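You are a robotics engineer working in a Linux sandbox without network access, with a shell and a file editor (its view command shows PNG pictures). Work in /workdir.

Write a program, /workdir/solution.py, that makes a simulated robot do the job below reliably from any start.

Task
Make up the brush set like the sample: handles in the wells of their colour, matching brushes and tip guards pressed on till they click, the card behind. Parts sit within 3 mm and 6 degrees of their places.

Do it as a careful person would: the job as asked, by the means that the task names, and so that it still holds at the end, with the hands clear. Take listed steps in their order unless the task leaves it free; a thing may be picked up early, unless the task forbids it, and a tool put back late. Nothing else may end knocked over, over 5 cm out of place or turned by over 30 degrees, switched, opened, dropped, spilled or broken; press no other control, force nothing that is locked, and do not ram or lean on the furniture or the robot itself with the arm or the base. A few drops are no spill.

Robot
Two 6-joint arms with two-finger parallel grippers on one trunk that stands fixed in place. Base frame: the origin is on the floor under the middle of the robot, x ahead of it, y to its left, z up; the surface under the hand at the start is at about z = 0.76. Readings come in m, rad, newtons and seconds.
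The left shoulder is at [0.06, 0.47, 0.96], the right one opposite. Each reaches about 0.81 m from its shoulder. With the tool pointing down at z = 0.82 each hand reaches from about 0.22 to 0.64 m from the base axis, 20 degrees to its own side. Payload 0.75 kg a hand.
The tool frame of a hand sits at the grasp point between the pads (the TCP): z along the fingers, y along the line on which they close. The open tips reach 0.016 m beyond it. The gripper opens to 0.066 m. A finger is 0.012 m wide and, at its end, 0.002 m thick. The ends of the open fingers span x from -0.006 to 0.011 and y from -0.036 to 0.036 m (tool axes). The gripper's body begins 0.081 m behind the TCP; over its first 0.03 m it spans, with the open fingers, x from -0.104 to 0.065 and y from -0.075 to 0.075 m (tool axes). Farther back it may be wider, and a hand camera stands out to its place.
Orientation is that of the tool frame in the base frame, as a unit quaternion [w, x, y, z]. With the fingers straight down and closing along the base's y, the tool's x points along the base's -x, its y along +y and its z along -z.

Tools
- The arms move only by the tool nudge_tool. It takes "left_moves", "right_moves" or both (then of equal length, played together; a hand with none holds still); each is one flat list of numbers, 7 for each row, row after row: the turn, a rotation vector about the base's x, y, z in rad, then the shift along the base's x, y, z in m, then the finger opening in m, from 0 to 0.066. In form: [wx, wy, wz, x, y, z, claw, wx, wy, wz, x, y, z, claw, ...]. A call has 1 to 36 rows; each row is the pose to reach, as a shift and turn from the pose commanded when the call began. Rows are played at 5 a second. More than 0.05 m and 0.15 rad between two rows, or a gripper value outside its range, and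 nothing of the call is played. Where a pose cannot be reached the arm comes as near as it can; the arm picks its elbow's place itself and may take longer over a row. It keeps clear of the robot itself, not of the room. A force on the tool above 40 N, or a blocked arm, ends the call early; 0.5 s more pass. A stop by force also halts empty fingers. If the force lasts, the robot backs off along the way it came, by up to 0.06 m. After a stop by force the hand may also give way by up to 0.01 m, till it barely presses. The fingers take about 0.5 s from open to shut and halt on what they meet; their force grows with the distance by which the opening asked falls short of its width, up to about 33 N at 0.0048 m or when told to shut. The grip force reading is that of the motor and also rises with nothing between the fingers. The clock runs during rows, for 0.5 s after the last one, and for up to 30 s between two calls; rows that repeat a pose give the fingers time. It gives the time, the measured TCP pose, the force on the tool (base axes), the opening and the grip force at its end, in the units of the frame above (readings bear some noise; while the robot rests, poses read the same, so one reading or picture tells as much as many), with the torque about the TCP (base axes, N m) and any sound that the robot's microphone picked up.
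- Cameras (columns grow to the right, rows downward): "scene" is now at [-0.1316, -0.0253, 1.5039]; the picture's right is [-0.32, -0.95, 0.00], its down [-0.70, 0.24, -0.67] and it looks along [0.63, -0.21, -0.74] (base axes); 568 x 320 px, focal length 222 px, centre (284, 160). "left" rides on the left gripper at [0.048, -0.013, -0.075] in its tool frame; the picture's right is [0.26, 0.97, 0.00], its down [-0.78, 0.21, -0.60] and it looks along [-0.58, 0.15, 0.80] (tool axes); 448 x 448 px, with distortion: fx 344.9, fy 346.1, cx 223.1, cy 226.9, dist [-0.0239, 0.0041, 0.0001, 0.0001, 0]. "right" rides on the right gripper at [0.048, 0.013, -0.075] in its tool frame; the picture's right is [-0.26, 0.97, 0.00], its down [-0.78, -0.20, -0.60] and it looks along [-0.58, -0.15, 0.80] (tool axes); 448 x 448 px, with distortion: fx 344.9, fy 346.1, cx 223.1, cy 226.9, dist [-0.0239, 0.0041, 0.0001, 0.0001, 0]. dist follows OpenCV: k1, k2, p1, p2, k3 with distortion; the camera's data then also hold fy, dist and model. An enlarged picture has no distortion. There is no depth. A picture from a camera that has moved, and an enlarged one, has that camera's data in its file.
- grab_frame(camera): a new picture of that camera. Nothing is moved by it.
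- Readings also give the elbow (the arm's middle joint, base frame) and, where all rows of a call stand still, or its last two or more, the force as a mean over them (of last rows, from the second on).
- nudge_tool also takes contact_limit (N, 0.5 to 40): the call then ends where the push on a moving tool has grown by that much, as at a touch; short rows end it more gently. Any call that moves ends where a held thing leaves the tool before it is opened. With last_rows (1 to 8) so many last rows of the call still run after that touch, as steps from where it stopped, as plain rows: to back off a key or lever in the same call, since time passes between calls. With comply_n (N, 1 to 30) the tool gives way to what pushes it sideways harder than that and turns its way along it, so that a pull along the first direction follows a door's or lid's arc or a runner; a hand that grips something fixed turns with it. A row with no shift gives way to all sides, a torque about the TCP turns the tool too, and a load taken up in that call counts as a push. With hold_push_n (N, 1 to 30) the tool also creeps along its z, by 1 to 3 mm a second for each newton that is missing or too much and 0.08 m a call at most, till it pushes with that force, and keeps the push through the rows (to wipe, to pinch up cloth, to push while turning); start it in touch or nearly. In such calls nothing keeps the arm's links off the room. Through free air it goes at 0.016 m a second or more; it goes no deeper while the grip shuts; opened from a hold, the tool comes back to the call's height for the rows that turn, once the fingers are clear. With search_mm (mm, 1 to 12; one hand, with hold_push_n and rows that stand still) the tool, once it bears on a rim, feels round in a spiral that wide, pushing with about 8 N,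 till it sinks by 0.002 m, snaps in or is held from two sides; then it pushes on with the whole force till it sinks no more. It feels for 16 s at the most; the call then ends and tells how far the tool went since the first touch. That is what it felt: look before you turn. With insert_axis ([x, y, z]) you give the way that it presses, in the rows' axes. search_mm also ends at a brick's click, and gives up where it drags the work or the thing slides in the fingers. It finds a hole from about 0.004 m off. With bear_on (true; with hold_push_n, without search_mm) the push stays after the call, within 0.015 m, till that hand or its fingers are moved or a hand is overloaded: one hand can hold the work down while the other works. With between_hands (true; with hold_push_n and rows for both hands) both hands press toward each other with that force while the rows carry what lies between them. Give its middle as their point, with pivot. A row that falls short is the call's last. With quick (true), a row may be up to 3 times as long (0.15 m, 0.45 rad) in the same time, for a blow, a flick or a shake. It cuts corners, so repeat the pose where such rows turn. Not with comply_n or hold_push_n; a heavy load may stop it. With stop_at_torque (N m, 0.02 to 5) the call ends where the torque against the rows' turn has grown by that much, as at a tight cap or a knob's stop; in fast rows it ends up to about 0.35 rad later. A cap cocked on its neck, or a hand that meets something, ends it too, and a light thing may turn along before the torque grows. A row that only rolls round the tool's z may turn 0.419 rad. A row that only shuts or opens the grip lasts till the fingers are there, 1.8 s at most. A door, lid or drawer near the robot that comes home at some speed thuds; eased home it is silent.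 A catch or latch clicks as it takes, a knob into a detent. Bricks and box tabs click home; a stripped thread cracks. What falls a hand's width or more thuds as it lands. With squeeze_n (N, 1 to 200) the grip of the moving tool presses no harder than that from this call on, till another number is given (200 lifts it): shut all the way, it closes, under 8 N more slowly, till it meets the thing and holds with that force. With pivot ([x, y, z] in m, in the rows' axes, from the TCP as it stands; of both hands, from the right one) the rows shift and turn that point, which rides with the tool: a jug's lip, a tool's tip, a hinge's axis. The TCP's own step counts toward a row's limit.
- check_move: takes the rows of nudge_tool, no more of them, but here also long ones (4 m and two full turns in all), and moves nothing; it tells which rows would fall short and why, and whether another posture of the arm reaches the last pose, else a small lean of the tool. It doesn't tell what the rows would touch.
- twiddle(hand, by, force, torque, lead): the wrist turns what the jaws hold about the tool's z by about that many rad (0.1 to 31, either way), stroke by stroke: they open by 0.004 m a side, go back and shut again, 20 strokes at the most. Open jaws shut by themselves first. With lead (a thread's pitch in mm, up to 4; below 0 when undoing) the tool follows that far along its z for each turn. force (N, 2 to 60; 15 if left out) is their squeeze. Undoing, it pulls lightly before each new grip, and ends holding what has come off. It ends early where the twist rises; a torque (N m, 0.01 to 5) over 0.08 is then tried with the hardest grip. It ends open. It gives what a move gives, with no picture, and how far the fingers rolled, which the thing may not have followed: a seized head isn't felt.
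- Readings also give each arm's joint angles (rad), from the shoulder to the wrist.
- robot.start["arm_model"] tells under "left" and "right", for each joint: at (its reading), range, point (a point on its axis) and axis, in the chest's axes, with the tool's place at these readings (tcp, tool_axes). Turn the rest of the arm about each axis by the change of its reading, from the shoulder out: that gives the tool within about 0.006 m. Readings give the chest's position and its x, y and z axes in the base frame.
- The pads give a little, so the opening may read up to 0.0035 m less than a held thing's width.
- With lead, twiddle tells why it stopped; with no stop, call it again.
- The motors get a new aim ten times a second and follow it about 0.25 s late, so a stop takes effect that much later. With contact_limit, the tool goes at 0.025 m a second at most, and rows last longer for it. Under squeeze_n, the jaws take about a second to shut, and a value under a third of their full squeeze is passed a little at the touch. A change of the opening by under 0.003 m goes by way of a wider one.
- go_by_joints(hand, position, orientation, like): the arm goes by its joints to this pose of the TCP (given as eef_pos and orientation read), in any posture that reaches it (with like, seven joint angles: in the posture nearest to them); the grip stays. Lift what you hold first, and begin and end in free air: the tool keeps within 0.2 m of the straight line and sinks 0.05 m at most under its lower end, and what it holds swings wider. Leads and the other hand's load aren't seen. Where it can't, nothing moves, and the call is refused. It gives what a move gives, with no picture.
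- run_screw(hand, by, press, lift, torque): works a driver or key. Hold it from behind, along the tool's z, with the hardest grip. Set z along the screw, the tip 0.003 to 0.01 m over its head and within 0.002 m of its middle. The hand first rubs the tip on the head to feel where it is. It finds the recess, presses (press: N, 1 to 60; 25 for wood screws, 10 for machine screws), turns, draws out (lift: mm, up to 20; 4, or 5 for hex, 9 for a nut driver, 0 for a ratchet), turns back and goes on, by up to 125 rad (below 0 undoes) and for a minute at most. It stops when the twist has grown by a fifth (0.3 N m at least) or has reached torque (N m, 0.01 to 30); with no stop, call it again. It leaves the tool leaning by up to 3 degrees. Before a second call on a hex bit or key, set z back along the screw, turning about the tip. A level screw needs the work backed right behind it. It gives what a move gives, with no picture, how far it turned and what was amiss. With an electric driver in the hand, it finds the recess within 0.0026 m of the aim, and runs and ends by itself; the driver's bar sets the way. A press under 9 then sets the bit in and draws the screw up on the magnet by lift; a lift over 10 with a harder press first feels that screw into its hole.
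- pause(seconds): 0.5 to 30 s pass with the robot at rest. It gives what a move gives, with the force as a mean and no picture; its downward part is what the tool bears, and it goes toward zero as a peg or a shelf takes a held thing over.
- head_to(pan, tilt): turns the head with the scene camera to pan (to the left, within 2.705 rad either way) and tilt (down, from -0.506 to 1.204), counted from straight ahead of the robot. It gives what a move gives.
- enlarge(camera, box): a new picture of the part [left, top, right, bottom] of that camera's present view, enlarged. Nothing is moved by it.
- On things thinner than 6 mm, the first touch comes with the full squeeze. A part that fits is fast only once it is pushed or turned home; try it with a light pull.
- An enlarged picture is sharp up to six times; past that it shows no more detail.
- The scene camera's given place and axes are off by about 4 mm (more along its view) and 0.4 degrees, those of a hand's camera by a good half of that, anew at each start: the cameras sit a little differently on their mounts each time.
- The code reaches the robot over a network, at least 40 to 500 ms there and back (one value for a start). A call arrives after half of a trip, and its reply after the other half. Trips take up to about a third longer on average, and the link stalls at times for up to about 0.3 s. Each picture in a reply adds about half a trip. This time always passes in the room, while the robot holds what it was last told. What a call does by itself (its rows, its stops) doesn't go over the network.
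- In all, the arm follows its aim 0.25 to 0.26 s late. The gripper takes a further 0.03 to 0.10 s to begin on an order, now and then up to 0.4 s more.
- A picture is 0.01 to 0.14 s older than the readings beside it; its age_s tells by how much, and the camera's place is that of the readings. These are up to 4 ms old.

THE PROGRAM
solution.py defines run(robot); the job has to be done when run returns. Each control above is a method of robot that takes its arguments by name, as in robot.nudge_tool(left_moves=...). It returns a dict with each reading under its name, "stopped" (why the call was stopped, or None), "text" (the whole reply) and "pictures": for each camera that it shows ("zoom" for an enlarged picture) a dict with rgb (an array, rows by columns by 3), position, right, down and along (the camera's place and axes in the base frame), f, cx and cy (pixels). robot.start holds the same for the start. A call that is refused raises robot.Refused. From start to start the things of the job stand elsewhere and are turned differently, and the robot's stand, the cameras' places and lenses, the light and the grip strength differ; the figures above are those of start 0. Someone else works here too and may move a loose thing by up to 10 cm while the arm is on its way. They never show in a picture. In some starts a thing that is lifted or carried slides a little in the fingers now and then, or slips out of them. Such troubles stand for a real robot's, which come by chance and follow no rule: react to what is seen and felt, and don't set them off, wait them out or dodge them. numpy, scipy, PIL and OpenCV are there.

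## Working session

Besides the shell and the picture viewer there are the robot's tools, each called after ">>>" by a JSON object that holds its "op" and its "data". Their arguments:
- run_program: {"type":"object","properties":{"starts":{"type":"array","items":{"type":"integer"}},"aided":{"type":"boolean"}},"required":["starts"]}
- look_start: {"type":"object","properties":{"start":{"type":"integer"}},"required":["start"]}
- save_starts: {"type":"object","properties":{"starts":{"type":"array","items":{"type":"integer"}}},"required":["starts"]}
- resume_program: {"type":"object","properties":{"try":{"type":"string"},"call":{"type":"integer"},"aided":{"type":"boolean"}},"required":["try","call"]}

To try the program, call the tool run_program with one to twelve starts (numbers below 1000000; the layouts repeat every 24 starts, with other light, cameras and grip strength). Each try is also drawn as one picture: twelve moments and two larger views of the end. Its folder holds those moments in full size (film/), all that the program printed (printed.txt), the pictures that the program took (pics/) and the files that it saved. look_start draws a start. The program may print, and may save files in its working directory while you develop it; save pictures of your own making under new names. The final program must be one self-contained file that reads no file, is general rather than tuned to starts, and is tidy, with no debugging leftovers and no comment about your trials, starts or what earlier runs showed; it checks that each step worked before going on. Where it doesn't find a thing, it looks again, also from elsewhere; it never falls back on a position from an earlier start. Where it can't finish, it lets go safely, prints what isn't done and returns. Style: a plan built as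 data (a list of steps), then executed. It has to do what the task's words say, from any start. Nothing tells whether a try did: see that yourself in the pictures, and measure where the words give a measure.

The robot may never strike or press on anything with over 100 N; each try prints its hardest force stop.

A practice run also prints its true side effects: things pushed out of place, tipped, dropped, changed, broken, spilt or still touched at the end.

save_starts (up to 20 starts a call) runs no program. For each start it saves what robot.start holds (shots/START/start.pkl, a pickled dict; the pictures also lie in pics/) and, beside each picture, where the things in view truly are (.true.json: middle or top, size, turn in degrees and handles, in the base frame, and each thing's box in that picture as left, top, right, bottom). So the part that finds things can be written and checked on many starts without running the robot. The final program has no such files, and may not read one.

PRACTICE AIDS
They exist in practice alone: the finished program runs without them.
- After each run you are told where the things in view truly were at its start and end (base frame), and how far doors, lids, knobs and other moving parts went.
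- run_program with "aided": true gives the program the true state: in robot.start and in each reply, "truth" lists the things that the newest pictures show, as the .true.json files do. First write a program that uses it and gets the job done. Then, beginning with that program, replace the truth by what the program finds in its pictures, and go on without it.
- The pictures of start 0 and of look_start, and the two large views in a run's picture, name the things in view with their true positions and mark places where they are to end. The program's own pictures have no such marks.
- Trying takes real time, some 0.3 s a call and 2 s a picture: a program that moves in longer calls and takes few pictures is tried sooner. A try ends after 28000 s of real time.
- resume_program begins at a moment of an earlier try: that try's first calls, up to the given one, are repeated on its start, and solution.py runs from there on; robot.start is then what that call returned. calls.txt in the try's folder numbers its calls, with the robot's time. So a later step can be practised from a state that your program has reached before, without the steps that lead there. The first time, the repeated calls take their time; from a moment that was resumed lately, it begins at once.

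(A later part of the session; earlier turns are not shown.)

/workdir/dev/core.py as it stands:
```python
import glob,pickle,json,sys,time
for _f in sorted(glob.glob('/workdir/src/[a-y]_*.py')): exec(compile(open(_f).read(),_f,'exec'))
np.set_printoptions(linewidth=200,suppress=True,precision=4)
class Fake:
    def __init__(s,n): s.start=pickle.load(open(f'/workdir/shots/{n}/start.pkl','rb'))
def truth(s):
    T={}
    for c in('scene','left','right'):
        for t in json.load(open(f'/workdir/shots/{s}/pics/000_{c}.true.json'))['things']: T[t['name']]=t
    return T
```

```bash
cd /workdir; cat src/e_parts.py src/f_room.py
```

```text
# ---------------------------------------------------------------- the parts

# Coloured pieces of each kind as outlines of (height, radius), in mm from the lower end.
OUTLINES = {
    "handle": [[(0, 8.2), (1.8, 10.04), (79, 10.04), (80, 9)]],
    "brush": [[(14, 6.97), (30, 6.97), (32, 5)], [(0, 2.4), (1.5, 3.88), (14, 3.88)]],
    "guard": [[(0, 5.3), (0.8, 6.06), (12.8, 6.06), (16, 2.8)]],
}
STEM = OUTLINES["handle"] + [[(80, 6.97), (96, 6.97), (98, 5)]]          # a handle with its brush on
BRISTLE_RADIUS = {"red": 7, "yellow": 10.5, "green": 14.5, "blue": 18}
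PAD_MIDDLE = 2.5 * MM


class Part:
    """A handle, brush or guard: round about its z, with the origin at its lower end."""

    def __init__(self, kind, colour, outlines=None):
        self.kind, self.colour, self.name = kind, colour, f"{colour} {kind}"
        self.pose = self.spread = None
        self.fitted = False
        self.sunk = 0.0          # how much of its lower end a socket hides
        self.doubtful = False    # whether it needs a close look before it is taken
        self.troubles = 0
        self.not_at = []         # places where a close look did not find it
        self.outlines = [np.array(outline) * MM for outline in outlines or OUTLINES[kind]]
        self.radius = self.outlines[0][:, 1].max()
        self.drums = [(o[0, 0], o[-1, 0], o[:, 1].max()) for o in self.outlines]
        if kind == "brush":
            self.drums += [(0.032, 0.134, 1.5 * MM), (0.06, 0.127, BRISTLE_RADIUS[colour] * MM)]

    def middle(self, pose):
        return carry(pose, UP * sum(self.drums[0][:2]) / 2)

    def solids(self, pose):
        return [(pose @ level(0, 0, (low + high) / 2), (0, 0, (high - low) / 2), radius)
                for low, high, radius in self.drums]

    def spheres(self):
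        return np.array([(0, 0, z, radius) for low, high, radius in self.drums
                         for z in np.linspace(low + radius / 2, high - radius / 2,
                                              int((high - low) / 0.012) + 2)])

    def bodies(self, pose):
        """What of the part stands out of its socket, as sets of points."""
        return [carry(pose, np.vstack([circle(radius + MM, (0, 0, z), 12) for z in (max(low, self.sunk), high)]))
                for low, high, radius in self.drums if high > self.sunk]

    def in_front(self, pose, eye, target):
        """Its bodies that may hide a point from an eye."""
        return [body for body in self.bodies(pose) if norm(body.mean(0) - eye) < norm(target - eye) + 0.005]

    def surround(self, pose, margin):
        """Points around the coloured pieces, to frame a picture."""
        return np.vstack([carry(pose, circle(r + margin, (0, 0, z + dz), 8))
                          for outline in self.outlines for z, r in outline for dz in (-margin, margin)])

    def hulls(self, pic, pose, above):
        """For each coloured piece, the points of its border in a picture, going clockwise."""
        out = []
        for outline in self.outlines:
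            if outline[-1, 0] > above:
                points = np.vstack([circle(r, (0, 0, max(z, above))) for z, r in outline])
                pixels = pic.project(carry(pose, points)).astype(np.float32)
                order = cv2.convexHull(pixels, returnPoints=False)[:, 0]
                out.append((points[order], pixels[order]))
        return out

    def borders(self, above):
        def borders(pic, pose):
            hulls, out = self.hulls(pic, pose, above), []
            for points, pixels in hulls:
                lengths = np.linalg.norm(np.roll(pixels, -1, 0) - pixels, axis=1)
                done = np.r_[0, np.cumsum(lengths)]
                marks = np.linspace(0, done[-1], int(np.clip(done[-1] / 3, 24, 160)))
                path = np.array([np.interp(marks, done, np.r_[c, c[0]]) for c in points.T]).T
                keep = path[:-1, 2] > (above + 0.5 * MM if above else -1)
                for other in (other for _, other in hulls if other is not pixels):
                    keep &= [cv2.pointPolygonTest(other, (float(u), float(v)), True) < -2
                             for u, v in pic.project(carry(pose, path[:-1]))]
                out.append((self.colour, path[:-1][keep], path[1:][keep]))
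            return out
        return borders


class Card:
    """The card: x along its lower edge from the middle, z up, and its print toward -y."""

    kind, colour, name, radius = "card", None, "card", 1.5 * MM
    LOW, HIGH, BAND = (-0.085, -0.0015, 0), (0.085, 0.0015, 0.115), 0.0815

    def __init__(self):
        self.pose = self.spread = None
        self.fitted, self.sunk, self.troubles = False, 0.014, 0

    def corners(self, above=0.0):
        return np.array([(x, y, z) for x in (self.LOW[0], self.HIGH[0]) for y in (self.LOW[1], self.HIGH[1])
                         for z in (above, self.HIGH[2])])

    def solids(self, pose):
        return [box(pose, self.LOW, self.HIGH)]

    def spheres(self):
        """They reach below its lower edge, as it may slide down in the fingers."""
        return np.array([(x, 0, z, 3 * MM) for x in np.linspace(-0.083, 0.083, 13)
                         for z in np.linspace(-0.02, 0.113, 8)])

    def in_front(self, pose, eye, target):
        between = np.prod(carry(inverse(pose), [eye, target])[:, 1]) < 0
        return [carry(pose, self.corners(self.sunk))] if between else []

    def surround(self, pose, margin):
        return carry(pose, self.corners() + np.sign(self.corners() - (0, 0, 0.05)) * margin)

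    def borders(self, sides):
        """Its outline in a picture, or just its top, and the lower edge of its band."""
        def borders(pic, pose):
            corners = self.corners(self.sunk)
            order = cv2.convexHull(pic.project(carry(pose, corners)).astype(np.float32), returnPoints=False)[:, 0]
            lines = [(a, b) for a, b in zip(corners[order], corners[np.roll(order, -1)])
                     if norm(b - a) > 0.01 and (max if sides else min)(a[2], b[2]) > self.BAND]
            face = np.copysign(self.HIGH[1], carry(inverse(pose), pic.pose[:3, 3])[1])
            lines.append([np.array([x, face, self.BAND]) for x in (self.LOW[0], self.HIGH[0])])
            paths = [np.linspace(a, b, int(norm(b - a) / 0.003)) for a, b in lines]
            return [(None, np.vstack([p[:-1] for p in paths]), np.vstack([p[1:] for p in paths]))]
        return borders


# ---------------------------------------------------------------- keeping clear

def hand_spheres(opening):
    """Spheres (x, y, z, radius) that fill the hand and the wrist, in the tool frame."""
    out = []
    for z in np.linspace(14.5, -72, 13):
        radius = min(1 + (16 - z) / 6, 12)
        half = min(5.5 + (16 - z) * 0.355, 29.5 if z > -60 else 20) - radius
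        out += [(PAD_MIDDLE / MM + across * half, side * (opening / MM / 2 + radius), z, radius)
                for across in (-1, 0, 1) for side in (-1, 1)]
    out += [(x, y, -91, 13) for x in (-9, 9) for y in range(-65, 66, 13)]
    out += [(54, y, -87, 14) for y in (-12, 12)] + [(32, 0, -90, 12), (-45, 0, -128, 18)]
    out += [(x, y, z, 20) for x, z in ((-92, -114), (-73, -124)) for y in (-8, 8)]
    out += [(-12, 0, -120, 30), (0, 0, -160, 36), (0, 0, -200, 38)]
    return np.array(out) * MM


def finger_bodies(tool, width):
    """Corners of what a hand's camera sees of the two fingers."""
    corners = np.array([(x, width / MM / 2 + y, z) for z, xs, ys in
                        ((16, (-3, 8), (0, 2)), (-52, (-28, 31), (3, 24))) for x in xs for y in ys]) * MM
    return [carry(tool, corners * (1, side, 1)) for side in (-1, 1)]


def hand_bodies(tool):
    """Corners of the parts of a hand behind its fingers."""
    boxes = (((-20, 20), (-78, 78), (-104, -78)), ((-112, -30), (-28, 28), (-146, -94)),
             ((20, 68), (-26, 26), (-102, -73)), ((-40, 36), (-38, 38), (-240, -100)))
    return [carry(tool, np.array([(x, y, z) for x in xs for y in ys for z in zs]) * MM) for xs, ys, zs in boxes]


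def box(pose, low, high):
    low, high = np.array(low, float), np.array(high, float)
    return pose @ level(*(low + high) / 2), (high - low) / 2, 0.0


def rod(start, end, radius):
    axes = turn(turn_between(UP, end - start))
    return frame(axes, (start + end) / 2), (0, 0, norm(end - start) / 2), radius


def gaps(solids, centres, radii):
    """For each set of spheres, the least distance to solids (pose, half sizes, rounding)."""
    least = np.full(len(centres), 1.0)
    for pose, half, rounding in solids:
        beyond = np.abs((centres - pose[:3, 3]) @ pose[:3, :3]) - half
        level_gap = np.hypot(np.maximum(beyond[..., 0], 0), np.maximum(beyond[..., 1], 0)) - rounding
        gap = np.hypot(np.maximum(level_gap, 0), np.maximum(beyond[..., 2], 0))
        inside = np.minimum(np.maximum(beyond[..., 2], beyond[..., :2].max(-1) - rounding), 0)
        least = np.minimum(least, (gap + inside - radii).min(-1))
    return least


def clearance(arm, postures, solids, opening, load=None):
    """The gap between the solids and an arm, with the spheres that it carries, in each posture."""
    elbow, wrist, tool = arm.chain(np.atleast_2d(postures))
    spheres = hand_spheres(opening) if load is None else np.vstack([hand_spheres(opening), load])
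    centres = spheres[:, :3] @ tool[:, :3, :3].transpose(0, 2, 1) + tool[:, None, :3, 3]
    forearm = wrist[:, None] + (elbow - wrist)[:, None] * np.linspace(0.15, 0.9, 6)[:, None]
    return gaps(solids, np.concatenate([centres, forearm], 1), np.r_[spheres[:, 3], [0.036] * 6])


def strain(arm, q):
    """How awkward a posture is: stretched, folded, near a joint's end or with a straight wrist."""
    reach = arm.chain(q)[1] - arm.shoulder
    read = q - arm.offsets
    to_end = np.minimum(read - arm.limits[:, 0], arm.limits[:, 1] - read).min()
    return (max(0, (norm(reach) - 0.55) / 0.03) ** 2 + max(0, (0.17 - norm(reach[:2])) / 0.04) ** 2
            + max(0, (0.6 - abs(q[4])) / 0.25) ** 2 + max(0, (0.25 - to_end) / 0.15) ** 2
            + 0.1 * q[3] ** 2 + 0.05 * q[5] ** 2)


def stances(arm, tools, solids, opening, back, rise):
    """Rates tool poses at which to take or leave a thing.

    The hand has to get there from back along its fingers and from straight above. Returns
    (cost, index of the pose, posture) for those that will do, the best first.
    """
    found = []
    for index, tool in enumerate(tools):
        for q in arm.postures(tool):
            way = [q] + [arm.posture_near(shifted(tool, by * share), q)
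                         for by in (-tool[:3, 2] * back, UP * rise) for share in (0.5, 1)]
            if all(p is not None and np.abs(p - q).max() < 1.0 and abs(p[4]) > 0.25 for p in way):
                found.append((index, way))
    if not found:
        return []
    ways = np.vstack([way for _, way in found])
    flat = [pose[2, 3] + half[2] < STAND_TOP + MM and pose[2, 2] > 0.9 for pose, half, _ in solids]
    below, beside = (clearance(arm, ways, [s for s, f in zip(solids, flat) if f == wanted], opening)
                     .reshape(-1, 5).min(1) for wanted in (True, False))
    out = [(max(strain(arm, q) for q in way) + max(0, (0.022 - gap) / 0.008) ** 2, index, way[0])
           for (index, way), low, gap in zip(found, below, beside) if low > 0 and gap > 3 * MM]
    return sorted(out, key=lambda stance: stance[0])


def route(arm, start, goal, solids, opening, load, margin):
    """Postures that lead from start to goal clear of the solids, if possible by twice the margin."""
    ends = arm.forward(np.array([start, goal]))[:, :3, 3]
    at_ends = clearance(arm, [start, goal], solids, opening, load) - 1.5 * MM
    berths = {}

    def berth(a, b):
        """The least gap on the way between two postures, but for what the two ends make unavoidable."""
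        key = frozenset((a.tobytes(), b.tobytes()))
        if key not in berths:
            way, least = np.linspace(a, b, int(np.abs(b - a).max() / 0.025) + 2), 1.0
            away = np.linalg.norm(arm.forward(way)[:, None, :3, 3] - ends, axis=-1)
            unavoidable = (at_ends + 0.2 * np.maximum(away - 0.01, 0)).min(1)
            for k in (2, 0, 4, 1, 3):
                if k < len(way) and least >= margin:
                    gap = clearance(arm, way[k::5], solids, opening, load)
                    least = gap[gap < unavoidable[k::5]].min(initial=least)
            berths[key] = least
        return berths[key]

    def clear(*way, by=margin):
        return all(berth(a, b) >= by for a, b in zip(way, way[1:]))

    def escapes(q):
        tool, out = arm.forward(q), [[q]]
        inward = unit((arm.shoulder - tool[:3, 3]) * [1, 1, 0])
        for way in (UP, unit(UP - tool[:3, 2]), unit(2 * UP + inward), unit(2 * UP - inward)):
            chain = [q]
            for length in (0.03, 0.06, 0.1, 0.15, 0.21, 0.28):
                following = arm.posture_near(shifted(tool, way * length), chain[-1])
                if following is None:
                    break
                chain = chain + [following]
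                out.append(chain)
        return out

    def length(way):
        return (np.abs(np.diff(way, axis=0)) * [3, 3, 3, 1, 1, 1]).max(1).sum()

    outs, ins = ([way for way in escapes(q) if clear(*way)] for q in (start, goal))
    ways = [out + into[::-1] for out in outs for into in ins]
    high = np.array([(start[0] + goal[0]) / 2, -0.3, 1.6, 0, 0.9, 0])
    ways += [out + [high] + into[::-1] for out in outs[::2] for into in ins[::2]]
    ways.sort(key=length)
    for by, choice in ((2 * margin, ways[:200]), (margin, ways)):
        for way in choice:
            if clear(*way, by=by):
                return way[1:]
    dice = np.random.default_rng(0)
    for grown, other in [(outs, ins), (ins, outs)] * 150:
        way = grown[dice.integers(len(grown))]
        q = way[-1] + (high - way[-1]) * dice.uniform(0, 0.3) + dice.normal(0, (0.15, 0.12, 0.12, 0.4, 0.4, 0.4))
        if arm.allows(q) and strain(arm, np.r_[q[:4], 1, 0]) < 4 and clear(way[-1], q):
            grown.append(way + [q])
            for rest in sorted(other, key=lambda rest: length([q, rest[-1]]))[:2]:
                if clear(q, rest[-1]):
                    whole = grown[-1] + rest[::-1]
                    return (whole if grown is outs else whole[::-1])[1:]
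    return None
```

```bash
cd /workdir; cat src/g_cell.py
```

```text
# ---------------------------------------------------------------- seeing and moving

PARK = np.array([-0.55, -0.55, 1.85, 0.0, 1.55, 0.0])
SIGHT_LINE = unit([-0.37, 0.0, 0.93])      # in the tool frame, a way that the camera sees freely

# Looks at the stand for calibration: choices of heading and of tilt, and the distance.
VIEWS = (((0, 15, -15), (5, 15, 25), 0.3), ((-45, -35, -25, -15), (25, 15, 35), 0.28),
         ((50, 35, 20, 10), (25, 15, 35), 0.28), ((10, -10, 25), (45, 35), 0.27),
         ((0, 20, -20), (30, 40), 0.35), ((30, -30), (30, 45), 0.35))
VIEWS_NEEDED = 4


def cost_of(option):
    return option[0]


def reach(arm, pose, near):
    q = arm.posture_near(pose, near)
    if q is None:
        raise Setback(f"out of the {arm.side} arm's reach")
    return q


def near_finger(arm, eye):
    return min(finger_bodies(arm.pose, arm.width), key=lambda body: norm(body.mean(0) - eye))


def upright_spread(across, height, lean):
    return np.diag(np.array([across, across, height, lean, lean, lean]) ** 2)


def axis_onto(tool, held, goal):
    """The tool pose that puts a held round thing on a goal pose, turning it no more than needed."""
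    axes = turn(turn_between((tool @ held)[:3, 2], goal[:3, 2])) @ tool[:3, :3]
    return frame(axes, goal[:3, 3] - axes @ held[:3, 3])


Seen = namedtuple("Seen", "pose spread share")


class Cell:
    """What is known of the work place, and the means to look and to move in it."""

    def __init__(self, robot):
        self.link = Link(robot)
        self.arms = {side: Arm(self.link, side) for side in ("right", "left")}
        self.parts = {(kind, colour): Part(kind, colour) for kind in OUTLINES for colour in COLOURS}
        self.card = self.parts["card", None] = Card()
        self.stand = None
        self.sockets = []
        self.clutter = None          # how far ahead the bench's other things begin
        self.calibrated = False
        self.at_work = None          # the part that is being worked on
        self.scene_error = np.zeros(6)
        self.scene_pose = None

    def note(self, *what):
        pass

    def state(self, arm, label):
        pass

    def drawn(self, pic, pose, borders, label):
        pass

    # -- pictures

    def eye(self, camera):
        """A camera's present view without its pixels, to tell where things would show."""
        pose = self.scene_pose if camera == "scene" else self.arms[camera].pose @ self.arms[camera].mount
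        return Picture(self.link.start["pictures"][camera], pose)

    def picture(self, camera, around=None, most=4.0):
        """A new picture, enlarged around the given points if there are any."""
        if around is None:
            data = self.link.call("grab_frame", camera=camera)["pictures"][camera]
        else:
            eye = self.eye(camera)
            pixels = np.clip(eye.project(around), 0, eye.size)
            size = eye.size * np.clip((np.ptp(pixels, axis=0) / eye.size).max(), 1 / most, 1)
            corner = np.clip((pixels.min(0) + pixels.max(0) - size) / 2, 0, eye.size - size)
            area = [int(v) for v in np.r_[corner, corner + size]]
            data = self.link.call("enlarge", camera=camera, box=area)["pictures"]["zoom"]
        if camera == "scene":
            self.scene_pose = given_pose(data) @ twisted(np.eye(4), self.scene_error)
            return Picture(data, self.scene_pose)
        arm = self.arms[camera]
        pic = Picture(data, arm.correction(arm.read_joints, arm.offsets) @ given_pose(data)
                      @ twisted(np.eye(4), arm.mount_error))
        return pic.behind(finger_bodies(arm.pose, arm.width))

    def pose_of(self, part):
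        return next((a.pose @ a.held[1] for a in self.arms.values() if a.held and a.held[0] is part),
                    part.pose)

    def screened(self, pic, target, seen=()):
        """The picture with the sockets and the parts, but for those to be seen, marked where they hide a point."""
        eye = pic.pose[:3, 3]
        bodies = [body for part in self.parts.values() if part not in seen and part.pose is not None
                  for body in part.in_front(self.pose_of(part), eye, target)]
        for pose, (_, _, height), radius in self.sockets:
            place = pose[:2, 3]
            if norm(place - target[:2]) > radius and norm(place - eye[:2]) < norm((target - eye)[:2]):
                bodies.append(carry(pose, np.vstack([circle(radius + MM, UP * z, 12) for z in (0, height + MM)])))
        return pic.behind(bodies)

    def fit(self, pic, part, pose, spread, above=0.0, hiding=()):
        """Fits a part to a picture; returns None if it does not show there."""
        own = [other for other in self.parts.values() if other.colour == part.colour
               and (other.fitted or other.kind == part.kind)]
        pic = self.screened(pic, carry(pose, UP * part.outlines[0][-1, 0]), own)
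        lined = line_up(pic, pose, spread, part.colour, part.hulls(pic, pose, above), hiding)
        pic = pic.behind([carry(lined @ inverse(pose), body) for body in hiding])
        fits = [fit_edges(pic, lined @ level(0, 0, slide * MM), spread, part.borders(above)) for slide in (0, 2, -2)]
        pose, information, share = max(fits, key=lambda fit: fit[2] + 0.12 * (fit is fits[0]))
        self.drawn(pic, pose, part.borders(above), f"{part.name} {share:.2f}")
        return Seen(pose, np.linalg.inv(np.linalg.inv(spread) + information), share) if share > 0.4 else None

    def sight(self, arm, part, doubt, pic=None):
        """Measures a part that is not in the hand; doubt adds to what is unsure about it."""
        pic = pic or self.picture(arm.side, part.surround(part.pose, 0.02), 2.5)
        found = self.fit(pic, part, part.pose, part.spread + doubt, part.sunk)
        if not found:
            raise Setback(f"the {part.name} is not where it was")
        self.note("sight", part.name, found.pose[:3, 3], twist_to(part.pose, found.pose) / UNITS, found.share)
        part.pose, part.spread = found.pose, found.spread
        return found.share

    def holder(self):
        return next((arm for arm in self.arms.values() if arm.held), None)

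    def check_grip(self, arm, part):
        if not arm.grips or arm.width > 2 * part.radius + 2.5 * MM:
            raise Setback(f"the {part.name} is not in the hand as it should be")

    def sight_held(self, arm, pic=None):
        """Measures how a part sits between the fingers; it is taken to have swung only if nothing else fits."""
        part, held = arm.held
        self.check_grip(arm, part)
        pose = arm.pose @ held
        pic = pic or self.picture(arm.side, part.surround(pose, 0.015), 2.5)
        pivot, best = arm.pose @ level(PAD_MIDDLE, 0, 0.008), None
        for slack, swings in ((1, [0]), (4, [0]), (4, [-12, 12]), (4, [-25, 25, -40, 40])):
            loose = np.array([0.5 * slack, 1, 0.5 * slack, 1, 2 * slack, 1]) * UNITS
            fits = []
            for swing in swings:
                swung = pivot @ frame(about(1, swing * DEG)) @ inverse(pivot) @ pose
                lever = np.eye(6)
                lever[:3, 3:] = -np.cross(np.eye(3), (swung - pivot)[:3, 3])
                lever = lever @ np.kron(np.eye(2), pivot[:3, :3])
                slide = np.r_[swung[:3, 2], 0, 0, 0] * 2 * slack * MM
                spread = lever @ np.diag(loose ** 2) @ lever.T + np.outer(slide, slide)
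                fits.append(self.fit(pic, part, swung, spread))
            best = max(filter(None, fits + [best]), key=lambda seen: seen.share + 0.15 * (seen is best), default=None)
            if best and best.share > (0.5 if slack > 1 and part.kind != "handle" else 0.6):
                break
        if not best:
            raise Setback(f"cannot see how the {part.name} sits in the hand")
        arm.held = part, inverse(arm.pose) @ best.pose
        self.note("held", part.name, twist_to(held, arm.held[1]) / UNITS, arm.width, best.share)

    def fit_stand(self, pic):
        """The stand's pose as a picture shows it."""
        rings = ring_borders([colour for colour in COLOURS if not self.parts["handle", colour].fitted])
        pic = self.screened(pic, self.stand[:3, 3] - UP * 0.1)
        pose, _, share = fit_edges(pic, self.stand, upright_spread(3 * MM, MM, 0.4 * DEG), rings, 5 * MM)
        self.drawn(pic, pose, rings, f"stand {share:.2f}")
        self.note("stand", twist_to(self.stand, pose) / UNITS, share)
        if share < 0.35:
            raise Setback("the stand is not where it was")
        return pose

    def fit_set(self, pic, pose):
        """The stand's pose, more roughly, by its rings and by the handles in them."""
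        filled = [colour for colour in COLOURS if self.parts["handle", colour].fitted]
        rings = ring_borders([colour for colour in COLOURS if colour not in filled])
        stems = [(self.stem(colour), level(*WELLS[colour] - UP * WELL_DEPTH)) for colour in filled]

        def borders(pic, pose):
            return rings(pic, pose) + [(colour, carry(seat, a), carry(seat, b)) for stem, seat in stems for
                                       colour, a, b in stem.borders(WELL_DEPTH + 6 * MM)(pic, pose @ seat)]

        found, _, share = fit_edges(pic, pose, upright_spread(3 * MM, 1.5 * MM, 0.7 * DEG), borders, 6 * MM)
        self.drawn(pic, found, borders, f"set {share:.2f}")
        self.note("set", twist_to(pose, found) / UNITS, share)
        if share < 0.25:
            raise Setback("the stand is not where it was")
        return found

    def stem(self, colour):
        """What shows in one colour of a handle and of the brush on it."""
        return Part("handle", colour, STEM[:1 + self.parts["brush", colour].fitted])

    def move_stand(self, pose):
        for part in self.parts.values():
            if part.fitted:
                part.pose = pose @ inverse(self.stand) @ part.pose
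        self.stand = pose

    # -- moving

    def other(self, arm):
        return next(a for a in self.arms.values() if a is not arm)

    def things(self, without=()):
        """The solids of the stand, the sockets and the parts that are not in a hand."""
        out = list(self.sockets)
        if self.stand is not None:
            out.append(box(self.stand, (-0.1, -0.022, -0.036), (0.1, 0.044, 0)))
        held = [arm.held[0] for arm in self.arms.values() if arm.held]
        for part in self.parts.values():
            if part.pose is not None and part not in held and part not in without:
                out += part.solids(part.pose)
        return out

    def solids(self, arm, without=(), floor=BOARD, other_at=None):
        """What an arm has to keep clear of, with the other arm as it is or in a given posture."""
        other = self.other(arm)
        elbow, wrist, tool = other.chain(other.joints if other_at is None else other_at)
        out = [box(np.eye(4), (-1, -2, 0), (2, 2, floor)),
               box(np.eye(4), (-0.4, -0.58, 0), (0.2, 0.58, 0.83)),
               (level(*arm.shoulder[:2], 0.9), (0, 0, 0.1), 0.08),
               rod(elbow, wrist, 0.06), rod(wrist, tool[:3, 3], 0.1)]
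        if self.clutter is not None:
            out.append(box(np.eye(4), (self.clutter, -2, 0), (2, 2, 1.0)))
        return out + self.things(without)

    def load(self, arm):
        """Spheres that fill what an arm holds, in its tool frame."""
        spheres = arm.held[0].spheres() if arm.held else np.zeros((0, 4))
        return np.c_[carry(arm.held[1], spheres[:, :3]), spheres[:, 3]] if arm.held else spheres

    def way_to(self, arm, goal, opening, margin):
        return route(arm, arm.target, goal, self.solids(arm), max(opening, arm.width), self.load(arm), margin)

    def travel(self, arm, goal, opening=None, margin=0.018):
        """Takes an arm to a posture by a way that is clear."""
        if not arm.synced:
            arm.jump(arm.joints)
        arm.trim, arm.push = np.zeros((2, 6))
        opening = arm.opening if opening is None else opening
        way = self.way_to(arm, goal, opening, margin)
        if way is None:
            raise Setback(f"no clear way for the {arm.side} arm")
        arm.opening = opening
        arm.follow(way, 0.7 if arm.held else 1.0)

    def park(self, arm):
        if norm(arm.target - PARK) > 0.2:
            self.travel(arm, PARK)

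    def viewpoints(self, arm, target, distance, headings, tilts, other_at=None):
        """Rated postures, the best first, in which the hand's camera sees a point from that far."""
        outward = np.arctan2(*(target - arm.shoulder)[1::-1])
        tools = []
        for heading in headings:
            for tilt in tilts:
                axes = tool_axes(outward + heading * DEG, tilt * DEG)
                tools.append(frame(axes, target - axes @ (SIGHT_LINE * distance + arm.mount[:3, 3])))
        solids = self.solids(arm, other_at=other_at)
        return [(cost, q) for cost, _, q in stances(arm, tools, solids, FULL_OPEN, 0.02, 0.02)]

    # -- calibration

    def calibrate_arms(self):
        """Looks at the stand from several sides, to learn where hands and cameras truly are."""
        pic = self.picture("scene", carry(self.stand, circle(0.11, (0, 0, 0), 8)), 6)
        found = find_empty_stand(pic)
        sightings = [sighting("scene", None, pic, *found)] if found else []
        tips = {side: [] for side in self.arms}
        for side, arm in self.arms.items():
            wanted = len(sightings) + VIEWS_NEEDED
            for headings, tilts, distance in VIEWS:
                views = self.viewpoints(arm, self.stand[:3, 3], distance + (side == "left") * 0.04,
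                                        np.multiply(headings, arm.sign), tilts)
                if views and len(sightings) < wanted:
                    self.travel(arm, views[0][1], FULL_OPEN, 0.035)
                    pic = self.picture(side)
                    found, tip = find_empty_stand(pic), find_fingertips(arm, pic)
                    if tip is not None:
                        tips[side].append(tip)
                    if found:
                        self.drawn(pic, found[0], ring_borders(), "stand")
                        sightings.append(sighting(side, arm.read_joints, pic, *found))
                        self.learn(sightings, tips)
            self.park(arm)
            self.note("tips", side, *[t / MM for t in tips[side]])
            if len(sightings) < wanted - 1:
                raise Setback(f"the {side} hand cannot see the stand")
        self.calibrated, self.sockets = True, []

    def learn(self, sightings, tips):
        errors, stand, misfit = calibrate(self.arms, sightings, tips)
        self.note("view", sightings[-1][0], misfit, errors["right"][:6] / DEG, errors["left"][:6] / DEG)
        if misfit > 7:
            raise Setback("the stand has moved between two looks")
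        self.stand, self.scene_error = stand, errors["scene"]
        for side, arm in self.arms.items():
            arm.target = arm.target + errors[side][:6] - arm.offsets
            arm.offsets, arm.mount_error = errors[side][:6], errors[side][6:]
```

```bash
cd /workdir; cat src/h_find.py src/i_survey.py
```

```text
# ---------------------------------------------------------------- finding things

BENCH_LOW, BENCH_HIGH = np.array([0.22, -0.7]), np.array([0.58, 0.4])      # where the hands can work
SOCKET = {"handle": (0.013, 0.015), "brush": (0.015, 0.01), "card": (0.014, None)}      # depth, outer radius


def on_bench(point, margin=0.0):
    return bool(np.all((point[:2] > BENCH_LOW - margin) & (point[:2] < BENCH_HIGH + margin)))


def upright(pose):
    return pose[2, 2] > 0.9


def grid(low, high, step, z):
    xs, ys = (np.arange(a, b, step) for a, b in zip(low, high))
    return np.stack(np.meshgrid(xs, ys, [z], indexing="ij"), -1)[:, :, 0]


def colour_share(pic, colour, points):
    """The share of some points, along the last axis but one, that show a colour."""
    pixels = pic.project(points)
    return (pic.at(pic.mask(colour), pixels) & np.all((pixels >= 0) & (pixels < pic.size), -1)).mean(-1)


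def find_stand(pic, filled):
    """The pose at which rings, and handles in the filled wells, show best; with a score up to 4."""
    step, votes = 3 * MM, {}
    shown = pic.at_height([(0, 0), pic.size * (0, 1), pic.size * (1, 0), pic.size], STAND_TOP)[:, :2]
    places = grid(np.maximum(shown.min(0), BENCH_LOW) - 0.075, np.minimum(shown.max(0), BENCH_HIGH - 0.02) + 0.075,
                  step, STAND_TOP)
    for colour in COLOURS:
        marks = circle(0.014, (0, 0, 0), 12)
        if colour in filled:
            marks = np.vstack([marks, np.linspace(UP * 0.005, UP * 0.05, 12)])
        vote = colour_share(pic, colour, places[:, :, None] + marks)
        vote -= colour_share(pic, colour, places[:, :, None] + circle(0.023, (0, 0, 0), 12))
        votes[colour] = cv2.GaussianBlur(vote, (0, 0), 0.7)
    edge, best = int(0.075 / step), (0.0, None)
    for yaw in np.arange(0, 360, 2) * DEG:
        total = sum(np.roll(votes[colour], -np.round(about(2, yaw) @ WELLS[colour] / step)[:2].astype(int), (0, 1))
                    for colour in COLOURS)[edge:-edge, edge:-edge]
        if total.max() > best[0]:
            best = total.max(), level(*places[edge:-edge, edge:-edge].reshape(-1, 3)[total.argmax()], yaw)
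    return best


class Patch:
    """A patch of one colour in a picture."""

    def __init__(self, pic, outline):
        self.pic, margin = pic, int(np.ptp(outline, axis=0).max())
        self.corner = np.maximum(outline.min(0) - margin, 0)
        far = outline.max(0) + margin
        self.free = pic.covered[self.corner[1]:far[1], self.corner[0]:far[0]] == 0
        self.shape = cv2.fillPoly(np.zeros(self.free.shape, np.uint8), [outline - self.corner], 1)
        self.middle = np.argwhere(self.shape).mean(0)[::-1] + self.corner

    def match(self, pose, silhouette):
        """Slides a pose, on the level, till its silhouette lies on the patch. Gives the overlap and the pose."""
        centre = np.vstack([points for points, _ in silhouette(pose)]).mean(0)
        aim = self.middle
        for _ in range(2):
            there = carry(pose, centre)
            pose = shifted(pose, self.pic.at_height(aim, there[2]) - there)
            drawn = np.zeros_like(self.shape)
            for _, pixels in silhouette(pose):
                cv2.fillConvexPoly(drawn, np.int32((pixels - self.corner) * 16), 1, shift=4)
            drawn *= self.free
            if not drawn.any():
                return 0.0, pose
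            aim = aim + self.middle - np.argwhere(drawn).mean(0)[::-1] - self.corner
        return (drawn & self.shape).sum() / (drawn | self.shape).sum(), pose


def patches(pic, mask, height, least, most):
    """The outlines of a mask's patches, so high over the bench, with an area between two sizes in square mm."""
    mask = cv2.morphologyEx(np.uint8(mask & (pic.covered == 0)), cv2.MORPH_CLOSE, np.ones((3, 3)))
    for contour in cv2.findContours(mask, cv2.RETR_EXTERNAL, cv2.CHAIN_APPROX_NONE)[0]:
        outline = contour[:, 0]
        place = pic.at_height(outline.mean(0), BOARD + height)
        if (least < cv2.contourArea(contour) / (pic.scale(place) * MM) ** 2 < most and on_bench(place, 0.03)
                and outline.min() > 0 and np.all(outline.max(0) < pic.size - 1)):
            yield outline


def bristly(pic, part, pose):
    """How much of the place where a brush has its bristles is grey and rough, from 0 to 1."""
    radius = 0.5 * BRISTLE_RADIUS[part.colour] * MM
    points = carry(pose, np.vstack([circle(radius, (0, 0, z), 6) for z in np.linspace(0.063, 0.124, 12)]))
    steps = np.stack(np.meshgrid(*[np.arange(-2, 3)] * 2), -1).reshape(-1, 2)
    rgb = pic.sample(pic.project(points)[:, None] + steps * max(1, MM * pic.scale(points[0])))
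    light, mean = rgb.mean(-1), rgb.mean(1)
    rough = light.std(1) / (light.mean(1) + 10) > 0.035
    return float((rough & (np.ptp(mean, axis=1) < 0.25 * mean.max(1))).mean())


def groove(pic, pose):
    """How dark the line is that a handle has near its top."""
    facing = np.arctan2(*carry(inverse(pose), pic.pose[:3, 3])[1::-1]) + np.linspace(-0.7, 0.7, 15)
    points = [[(0.01 * np.cos(a), 0.01 * np.sin(a), z) for a in facing] for z in np.linspace(0.056, 0.064, 41)]
    light = pic.sample(pic.project(carry(pose, points))).mean((1, 2))
    return float(1 - light.min() / np.median(light))


def lying(part, yaw):
    """A part that lies on the board with its top toward yaw; bristles prop a brush up."""
    pitch = (BRISTLE_RADIUS[part.colour] - 4) / 2 * DEG if part.kind == "brush" else 0.0
    return frame(about(2, yaw) @ about(1, np.pi / 2 - pitch), (0, 0, BOARD + part.radius - 0.015 * pitch))


def explain(patch, part):
    """The way that a part would best rest to show as a patch: (score, pose, what a socket hides)."""
    def rated(pose, sunk, bonus):
        overlap, pose = patch.match(pose, lambda at: part.hulls(patch.pic, at, sunk))
        if part.kind == "brush":
            overlap += min(bristly(patch.pic, part, pose), 0.8) - 0.7
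        return overlap + bonus - (not on_bench(pose[:3, 3])), pose, sunk

    depths = {"handle": (SOCKET["handle"][0], 0.0), "brush": (SOCKET["brush"][0],), "guard": (0.0,)}[part.kind]
    found = [rated(level(0, 0, BOARD), sunk, 0.06) for sunk in depths]
    best = 0.0
    for turns in (np.arange(0, 360, 15), (-5, 0, 5), (-2, 0, 2)):
        best, down = max(((yaw, rated(lying(part, yaw), 0.0, 0.0)) for yaw in best + np.array(turns) * DEG),
                         key=lambda tried: tried[1][0])
    return max(found + [down], key=lambda way: way[0])


def seen_spread(pic, part, pose):
    """How unsure a pose is that comes from a patch: it may rest on the table as well as on a board."""
    ray = unit(pose[:3, 3] - pic.pose[:3, 3])
    spread = spread_of(2 * MM, (0.7 if upright(pose) else 7) * DEG)
    spread[:3, :3] += np.outer(ray, ray) * (7 * MM) ** 2
    lever = np.eye(6)
    lever[:3, 3:] = np.cross(np.eye(3), pose[:3, 2] * part.drums[0][1] / 2)
    return lever @ spread @ lever.T


def looks_printed(pic, pose):
    """Whether a card's place shows light letters on a dark band, and a light sheet below that."""
    def light(low, high):
        points = [[(x, 0, z) for x in np.linspace(-0.07, 0.07, 60)] for z in np.linspace(low, high, 10)]
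        return pic.sample(pic.project(carry(pose, points))).mean(-1)

    band = light(0.088, 0.109)
    dark = np.percentile(band, 25)
    return 0.2 < (band > 1.6 * dark).mean() < 0.65 and np.median(light(0.055, 0.075)) > 1.7 * dark


def has_handles(pic, pose):
    """Whether handles stand in front of a card as they do in a finished set, such as the sample."""
    shifts = grid((-0.012,) * 2, (0.013,) * 2, 3 * MM, 0)[:, :, None]
    marks = np.linspace(UP * 0.04, UP * 0.07, 6) + (0, -SLOT_Y, 0) + shifts
    return sum(colour_share(pic, colour, carry(pose, marks + WELLS[colour])) for colour in COLOURS).max() > 3


def find_cards(pic, card):
    """The cards that stand on a board by themselves: how well the band of each fits, and its pose."""
    band, vivid = card.corners(card.BAND), pic.vivid(None)

    def silhouette(pose):
        pixels = pic.project(carry(pose, band)).astype(np.float32)
        return [(band, cv2.convexHull(pixels)[:, 0])]

    for outline in (outline for least in (1, 0.5, 0.1) for outline in patches(pic, vivid > least, 0.1, 800, 8000)):
        patch = Patch(pic, cv2.convexHull(outline)[:, 0])
        facing = np.arctan2(*pic.rays(patch.middle)[1::-1]) - np.pi / 2
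        overlap, pose = max((patch.match(level(0, 0, BOARD, facing + yaw * DEG), silhouette)
                             for yaw in range(-70, 71, 2)), key=lambda tried: tried[0])
        if overlap > 0.6 and on_bench(pose[:3, 3]) and looks_printed(pic, pose) and not has_handles(pic, pose):
            yield overlap, pose


def bare_spots(pic, low, high):
    """Places within an area round which a picture shows nothing but a plain surface."""
    places = grid(low - 0.022, high + 0.022, 2 * MM, BOARD)
    pixels = pic.project(places)
    view = cv2.GaussianBlur(np.log(pic.sample(pixels) + 12), (0, 0), 1.0)
    slope = np.sqrt(sum((cv2.Sobel(view, cv2.CV_32F, *order) / 8) ** 2 for order in ((1, 0), (0, 1))).sum(-1))
    light = view.mean(-1)
    odd = (slope > 0.05) | (light < np.percentile(light, 70) - 0.45) | ~pic.shows(pixels)
    room = cv2.distanceTransform(np.pad(np.uint8(~odd), 1), cv2.DIST_L2, 5)[1:-1, 1:-1] * 2 * MM
    return places[room > 0.02], room[room > 0.02]


# ---------------------------------------------------------------- knowing where things are

HEAD = {"pan": -0.2, "tilt": 0.95}
TILES = [np.array([(x, y, z) for x, z in ((0.24, TABLE), (0.56, TABLE + 0.13)) for y in (left, left - 0.38)])
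         for left in (0.36, 0.04, -0.3)]
SHARED_AREA = np.array([0.32, -0.1]), np.array([0.46, 0.12])       # where both hands reach

# What a part goes on, the height of that one's mouth, and how deep it goes.
SEATS = {"handle": (None, 0.0, WELL_DEPTH), "brush": ("handle", 0.08, 0.014),
         "guard": ("brush", 0.134, 0.008), "card": (None, 0.0, SLOT_DEPTH)}
HIDDEN_WHEN_FITTED = {"handle": WELL_DEPTH + 2 * MM, "brush": 0.014, "guard": 0.0, "card": SLOT_DEPTH + LEDGE}


class Survey(Cell):

    def __init__(self, robot):
        super().__init__(robot)
        self.spots = []

    def base(self, part):
        return self.parts.get((SEATS[part.kind][0], part.colour))

    def mouth(self, part):
        """Where the lower end of a part enters what it goes on."""
        if part.kind == "card":
            return self.stand @ level(0, SLOT_Y, -LEDGE)
        if part.kind == "handle":
            return self.stand @ level(*WELLS[part.colour])
        return self.base(part).pose @ level(0, 0, SEATS[part.kind][1])

    def seat(self, part):
        return self.mouth(part) @ level(0, 0, -SEATS[part.kind][2])

    def near_seat(self, part, pose, within):
        return (pose is not None and self.calibrated and (self.base(part) is None or self.base(part).fitted)
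                and norm(pose[:3, 3] - self.seat(part)[:3, 3]) < within)

    def loose(self, kinds=tuple(OUTLINES)):
        held = [arm.held[0] for arm in self.arms.values() if arm.held]
        return [p for p in self.parts.values() if p.kind in kinds and not p.fitted and p not in held]

    def survey(self):
        """Parks the hands, looks over the bench and brings all places up to date."""
        if self.scene_pose is None:
            for arm in self.arms.values():
                arm.jump(PARK)
            self.link.call("head_to", **HEAD)
            self.picture("scene")
        for arm in self.arms.values():
            self.park(arm)
        tiles = [self.picture("scene", corners, 6) for corners in TILES]
        if not self.near_seat(self.card, self.card.pose, 0.01):      # in its slot, the card hides the wells
            self.locate_stand(tiles)
        self.check_fitted()
        if self.card in self.loose(["card"]):
            self.locate_card(tiles)
        missing = [part for part in self.loose() if not self.left_on_seat(part)]
        for part in missing:
            part.pose = None
        self.locate_parts(tiles, missing)
        self.note_fixtures()
        self.find_spots(tiles[0])
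        for pic in tiles:  # dev
            self.drawn(self.screened(pic, pic.pose[:3, 3] + 10), None, None, "tile")

    def locate_stand(self, tiles):
        filled = [colour for colour in COLOURS if self.parts["handle", colour].fitted]
        score, pose = max((find_stand(pic, filled) for pic in tiles), key=lambda found: found[0])
        self.note("stand score", score)
        if score < 1.0:
            raise Setback("the stand is not to be seen")
        if self.calibrated and norm(twist_to(self.stand, pose) / UNITS) < 6:
            pose = self.stand
        pic = self.picture("scene", carry(pose, [*circle(0.11, (0, 0, 0), 8), UP * 0.06]), 6)
        seen = self.fit_set(pic, pose)
        seen = level(*pic.at_height(pic.project(seen[:3, 3]), STAND_TOP), yaw_of(seen))
        if not self.calibrated or norm(twist_to(self.stand, seen) / UNITS) > 2.5:
            self.move_stand(seen)

    def check_fitted(self):
        """Looks whether the handles, brushes and guards that have been fitted are still in their places."""
        fitted = [part for part in self.parts.values() if part.fitted and part is not self.card]
        if fitted:
            pic = self.picture("scene", carry(self.stand, [*circle(0.11, (0, 0, 0), 8), UP * 0.22]), 6)
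            for part in fitted:
                part.pose, part.spread = self.seat(part), upright_spread(MM, MM, 0.5 * DEG)
            for part in fitted:
                self.note("shows", part.name, self.shows_on_seat(pic, part))
                if self.base(part) and not self.base(part).fitted or self.shows_on_seat(pic, part) < 0.35:
                    print(f"the {part.name} is not in its place")
                    part.fitted = False

    def shows_on_seat(self, pic, part):
        """How well a part shows in its place, from 0 to 1; a half where other things hide that."""
        seat = self.seat(part)
        low, high = {"handle": (0.045, 0.075), "brush": (0.018, 0.03), "guard": (0.005, 0.012)}[part.kind]
        marks = carry(seat, np.linspace(UP * low, UP * high, 8))
        own = [other for other in self.parts.values() if other.colour == part.colour]
        if self.screened(pic, marks.mean(0), own).shows(pic.project(marks)).mean() < 0.8:
            return 0.5
        share = colour_share(pic, part.colour, grid((-0.004,) * 2, (0.005,) * 2, MM, 0)[:, :, None] + marks).max()
        return min(share, 0.2 + bristly(pic, part, seat)) if part.kind == "brush" else share

    def left_on_seat(self, part):
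        """Whether a part that was last seen over its place is now found sitting there."""
        if not self.near_seat(part, part.pose, 0.06):
            return False
        if self.shows_on_seat(self.picture("scene", part.surround(self.seat(part), 0.12), 6), part) < 0.7:
            return False
        part.pose, part.spread = self.seat(part), upright_spread(MM, 2 * MM, DEG)
        part.sunk, part.fitted, part.doubtful = HIDDEN_WHEN_FITTED[part.kind], part.kind == "handle", False
        return True

    def locate_card(self, pics):
        """Looks for the nearest loose card. Unseen, it counts as where it was, till that is found wrong."""
        card = self.card
        if not self.near_seat(card, card.pose, 0.01):
            found = [(pose[0, 3] - 0.2 * overlap, pose) for pic in pics for overlap, pose in find_cards(pic, card)]
            _, card.pose = min(found, key=cost_of, default=(0, None if card.troubles else card.pose))
            card.sunk = SOCKET["card"][0]

    def without_known(self, pic, sought):
        """The picture with all that is known to be there, and has a colour, marked as covered."""
        bodies = [carry(self.stand, circle(RING_OUTER + 4 * MM, well, 12)) for well in WELLS.values()]
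        for part in self.parts.values():
            if part not in sought and part.pose is not None:
                pose = self.pose_of(part)
                bodies.append(carry(pose, part.corners(0.06)) if part is self.card else part.surround(pose, 3 * MM))
        return pic.behind(bodies)

    def locate_parts(self, pics, sought, around=None):
        """Looks for parts in pictures, the bigger ones first; all over the bench or around a point."""
        pics = [self.without_known(pic, sought) for pic in pics]
        for colour in {part.colour for part in sought}:
            seen = [Patch(pic, outline) for pic in pics for outline in patches(pic, pic.mask(colour), 0.02, 40, 2600)]
            for part in (part for part in sought if part.colour == colour):
                ways = [(*explain(patch, part), patch.pic) for patch in seen]
                ways = [way for way in ways if way[0] > 0.45
                        and all(norm(part.middle(way[1]) - place) > 0.012 for place in part.not_at)
                        and (around is None or norm(part.middle(way[1]) - around) < 0.04)]
                if ways:
                    _, part.pose, part.sunk, pic = max(ways, key=lambda way: way[0])
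                    part.spread = seen_spread(pic, part, part.pose)
                    part.doubtful = not upright(part.pose) or part.troubles > 0
                    seen = [patch for patch in seen
                            if norm(patch.pic.project(part.middle(part.pose)) - patch.middle)
                            > 0.012 * patch.pic.scale(part.pose[:3, 3])]
                    self.note("found", part.name, part.pose[:3, 3], upright(part.pose), part.sunk, max(way[0] for way in ways))

    def note_socket(self, part):
        """Notes whether there is a socket where a part stands."""
        if part.kind in SOCKET and upright(part.pose) and part.pose[2, 3] < STAND_TOP:
            self.sockets = [socket for socket in self.sockets if norm((socket[0] - part.pose)[:2, 3]) > 0.02]
            if part.sunk:
                self.sockets.append((level(*part.pose[:2, 3], BOARD), (0, 0, part.sunk), SOCKET[part.kind][1]))

    def note_fixtures(self):
        """Notes the sockets that parts stand in, and how far back the work reaches."""
        standing = [part for part in self.loose() if part.pose is not None]
        for part in standing:
            self.note_socket(part)
        depths = [part.pose[0, 3] + (0.125 if part is self.card else 0.09)
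                  for part in standing + [self.card] if part.pose is not None]
        self.clutter = max(depths + [self.stand[0, 3] + 0.13, self.clutter or 0])

    def find_spots(self, pic):
        """Some bare places, apart from each other, where one hand can leave a part for the other."""
        places, room = bare_spots(pic, *SHARED_AREA)
        gap = gaps(self.things(), places[:, None] + UP * 0.01, 0)
        far = np.max([np.linalg.norm((places - arm.shoulder)[:, :2], axis=1) for arm in self.arms.values()], 0)
        cost = far + 2 * np.maximum(0.05 - gap, 0) + 3 * np.maximum(0.028 - room, 0)
        self.spots = []
        for place in places[[i for i in np.argsort(cost) if gap[i] > 0.018]]:
            if len(self.spots) < 5 and all(norm(place - spot) > 0.035 for spot in self.spots):
                self.spots.append(place)
        self.note("spots", *self.spots)

    def clear_views(self, arm, part, distance):
        """Rated postures from which a hand's camera sees a part, each with the way that it looks."""
        middle, eye, out = part.middle(part.pose), self.eye(arm.side), []
        marks = part.surround(part.pose, 2 * MM)
        for cost, q in self.viewpoints(arm, middle, distance, range(-80, 81, 20), (0, 15, 30)):
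            tool = arm.forward(q)
            eye.pose = tool @ arm.mount
            view = self.screened(eye.behind(finger_bodies(tool, FULL_OPEN)), middle, [part])
            shown = view.shows(view.project(marks), 10).mean()
            out.append((0.2 * cost - 4 * shown, unit(middle - eye.pose[:3, 3]), q))
        return out

    def inspect(self, part):
        """Looks at a part from close by and from two sides, to tell how it rests."""
        options = [(arm, self.clear_views(arm, part, 0.19)) for arm in self.arms.values()]
        arm, views = min(options, key=lambda option: min((view[0] for view in option[1]), default=99))
        if not views:
            raise Setback(f"no hand can look at the {part.name}")
        self.park(self.other(arm))
        _, first, q = min(views, key=lambda view: view[0] + 2 * view[1][2] + abs(view[1] @ part.pose[:3, 2]))
        self.travel(arm, q, FULL_OPEN)
        middle = part.middle(part.pose)
        pic = self.picture(arm.side, middle + circle(0.1 if part.kind == "brush" else 0.06, (0, 0, 0), 8), 2)
        part.pose = None
        self.locate_parts([pic], [part], middle)
        if part.pose is None:
            part.not_at.append(middle)
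            raise Setback(f"the {part.name} is not where it seemed to be")
        self.tell_ends(pic, part)
        self.travel(arm, min(views, key=lambda view: view[0] + 6 * max(view[1] @ first, 0.75))[2])
        self.sight(arm, part, upright_spread(MM, MM, DEG))
        part.doubtful = False

    def tell_ends(self, pic, part):
        """Fits a part to a picture; if it lies, either way round."""
        poses = [part.pose]
        if not upright(part.pose) and part.kind != "brush":
            poses.append(part.pose @ level(0, 0, part.drums[0][1]) @ frame(about(1, np.pi)))
        fits = [self.fit(pic, part, pose, seen_spread(pic, part, pose), part.sunk) for pose in poses]
        if not any(fits):
            raise Setback(f"cannot tell how the {part.name} rests")
        part.pose, part.spread, _ = max(filter(None, fits), key=lambda seen: groove(pic, seen.pose)
                                        if part.kind == "handle" else seen.share)

    def search(self, parts):
        """Looks for parts that the head's camera does not see with the hands' cameras."""
        for side, y in (("right", self.stand[1, 3]), ("left", self.stand[1, 3] + 0.1), ("right", -0.42),
                        ("left", 0.2), ("right", -0.58)):
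            arm = self.arms[side]
            for x in (0.46, 0.34):
                for _, q in self.viewpoints(arm, np.array([x, y, BOARD]), 0.36, (0, -20, 20), (0, 10, 20, 30))[:1]:
                    self.park(self.other(arm))
                    self.travel(arm, q, FULL_OPEN, 0.03)
                    if self.card in parts:
                        self.locate_card([self.picture(side)])
                    else:
                        self.locate_parts([self.picture(side)], parts)
                    if any(part.pose is not None for part in parts):
                        return
        raise Setback(f"the {parts[0].name} is not to be found")
```

```bash
cd /workdir; cat dev/drops.py; for s in 141 142 145 146 147; do echo "== $s"; cat runs/027_start$s/printed.txt | uniq -c | cut -c1-200; done; head -50 dev/devjob.py
```

```text
LoggingJob=Job
class Job(LoggingJob):
    def travel(s,arm,goal,opening=None,margin=0.018):
        if not hasattr(s,'to_drop'):
            s.dice=np.random.default_rng(int(os.getcwd().split('_start')[1]))
            s.to_drop=[(k,COLOURS[s.dice.integers(4)]) for k in OUTLINES]
        key=arm.held and (arm.held[0].kind,arm.held[0].colour)
        if key in s.to_drop and arm.synced:
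            s.to_drop.remove(key); way=np.vstack([arm.target]+s.way_to(arm,goal,arm.opening,margin))
            way=np.vstack([np.linspace(a,b,int(np.abs(b-a).max()/.02)+1,endpoint=False) for a,b in zip(way,way[1:])])
            arm.follow(way[1:max(3,int(len(way)*s.dice.uniform(.1,.95)))],0.7)
            s.note('DROP',key,s.pose_of(arm.held[0])[:3,3]); arm.grip(arm.width+.008); arm.grip(0); arm.lose_aim()
            raise Stopped('dropped on purpose')
        return LoggingJob.travel(s,arm,goal,opening,margin)
== 141
      2 dropped on purpose
      2 the green brush is not in the hand as it should be
      1 something holds the right arm up
      1 the right arm was stopped: stopped in row 6 (right hand): the held thi
      2 the right arm was stopped: stopped in row 4 (right hand): the force on
      8 no hand can get at the green brush
      1 not done: press the brushes into the handles
      1 not done: press the tip guards onto the brushes
      1 not done: stand the card in the slot behind them
== 142
      1 dropped on purpose
     15 no hand can get at the red handle
      1 not done: put the handles into the wells of their colour
      1 not done: press the brushes into the handles
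      1 not done: press the tip guards onto the brushes
      1 not done: stand the card in the slot behind them
== 145
      1 dropped on purpose
      1 the green handle is not where it was
      4 the green handle is not where it seemed to be
      1 cannot tell how the green handle rests
      2 the green handle is not where it seemed to be
      7 the green handle is not to be found
      1 not done: put the handles into the wells of their colour
      1 not done: press the brushes into the handles
      1 not done: press the tip guards onto the brushes
      1 not done: stand the card in the slot behind them
== 146
      1 dropped on purpose
     15 no hand can get at the blue handle
      1 not done: put the handles into the wells of their colour
      1 not done: press the brushes into the handles
      1 not done: press the tip guards onto the brushes
      1 not done: stand the card in the slot behind them
== 147
      2 dropped on purpose
      1 the blue guard is not where it was
      1 dropped on purpose
     12 the yellow guard is not to be found
      1 not done: press the tip guards onto the brushes
      1 not done: stand the card in the slot behind them
from core import *
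exec(open('/workdir/dev/hooks.py').read().replace('def print(','def print_('))
def loadraw(f):
    d,pose,label=pickle.load(open(f,'rb')); pic=Picture.__new__(Picture); pic.__dict__.update(d)
    pic.rgb=cv2.imdecode(d['rgb'],-1); pic.covered=cv2.imdecode(d['covered'],-1); pic.values=pic.rgb.astype(np.float32); return pic,pose,label
class A(Arm):
    joints=property(lambda s:s.target); pose=property(lambda s:s.forward(s.target)); width=property(lambda s:2*s.held[0].radius-MM if s.held else .066)
def offline(n,upto=()):
    j=BaseJob(Fake(n)); T=truth(n); j.calibrated=True
    for a in j.arms.values(): a.target=PARK; a.__class__=A
    for k,t in T.items():
        if k in NAMES:
            p=j.parts[NAMES[k]]; p.pose=level(*t['centre'][:2],BOARD); p.sunk={'handle':.013,'brush':.015,'guard':0}[p.kind]
    t=T['empty brush stand']; j.stand=level(*t['centre'][:2],STAND_TOP,t['yaw']*DEG)@level(0,-.011,0)
    t=T['header card']; j.card.pose=level(*t['centre'][:2],BOARD,t['yaw']*DEG); j.note_fixtures()
    for kind in upto:
        for c in COLOURS: p=j.parts[kind,c]; p.pose=j.seat(p); p.fitted=True; p.sunk=HIDDEN_WHEN_FITTED[kind]
    return j
def loadck(f,start=None):
    m=sys.modules['<run_path>']=types.ModuleType('<run_path>'); m.__dict__.update(globals())
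    d,st,_=pickle.load(open(f,'rb')); j=BaseJob.__new__(BaseJob); j.__dict__.update(d); j.link=Link(types.SimpleNamespace(start=st))
    for a in j.arms.values(): a.link=j.link; a.__class__=A
    j.note=lambda *w:print(*map(fmt,w)); return j
```

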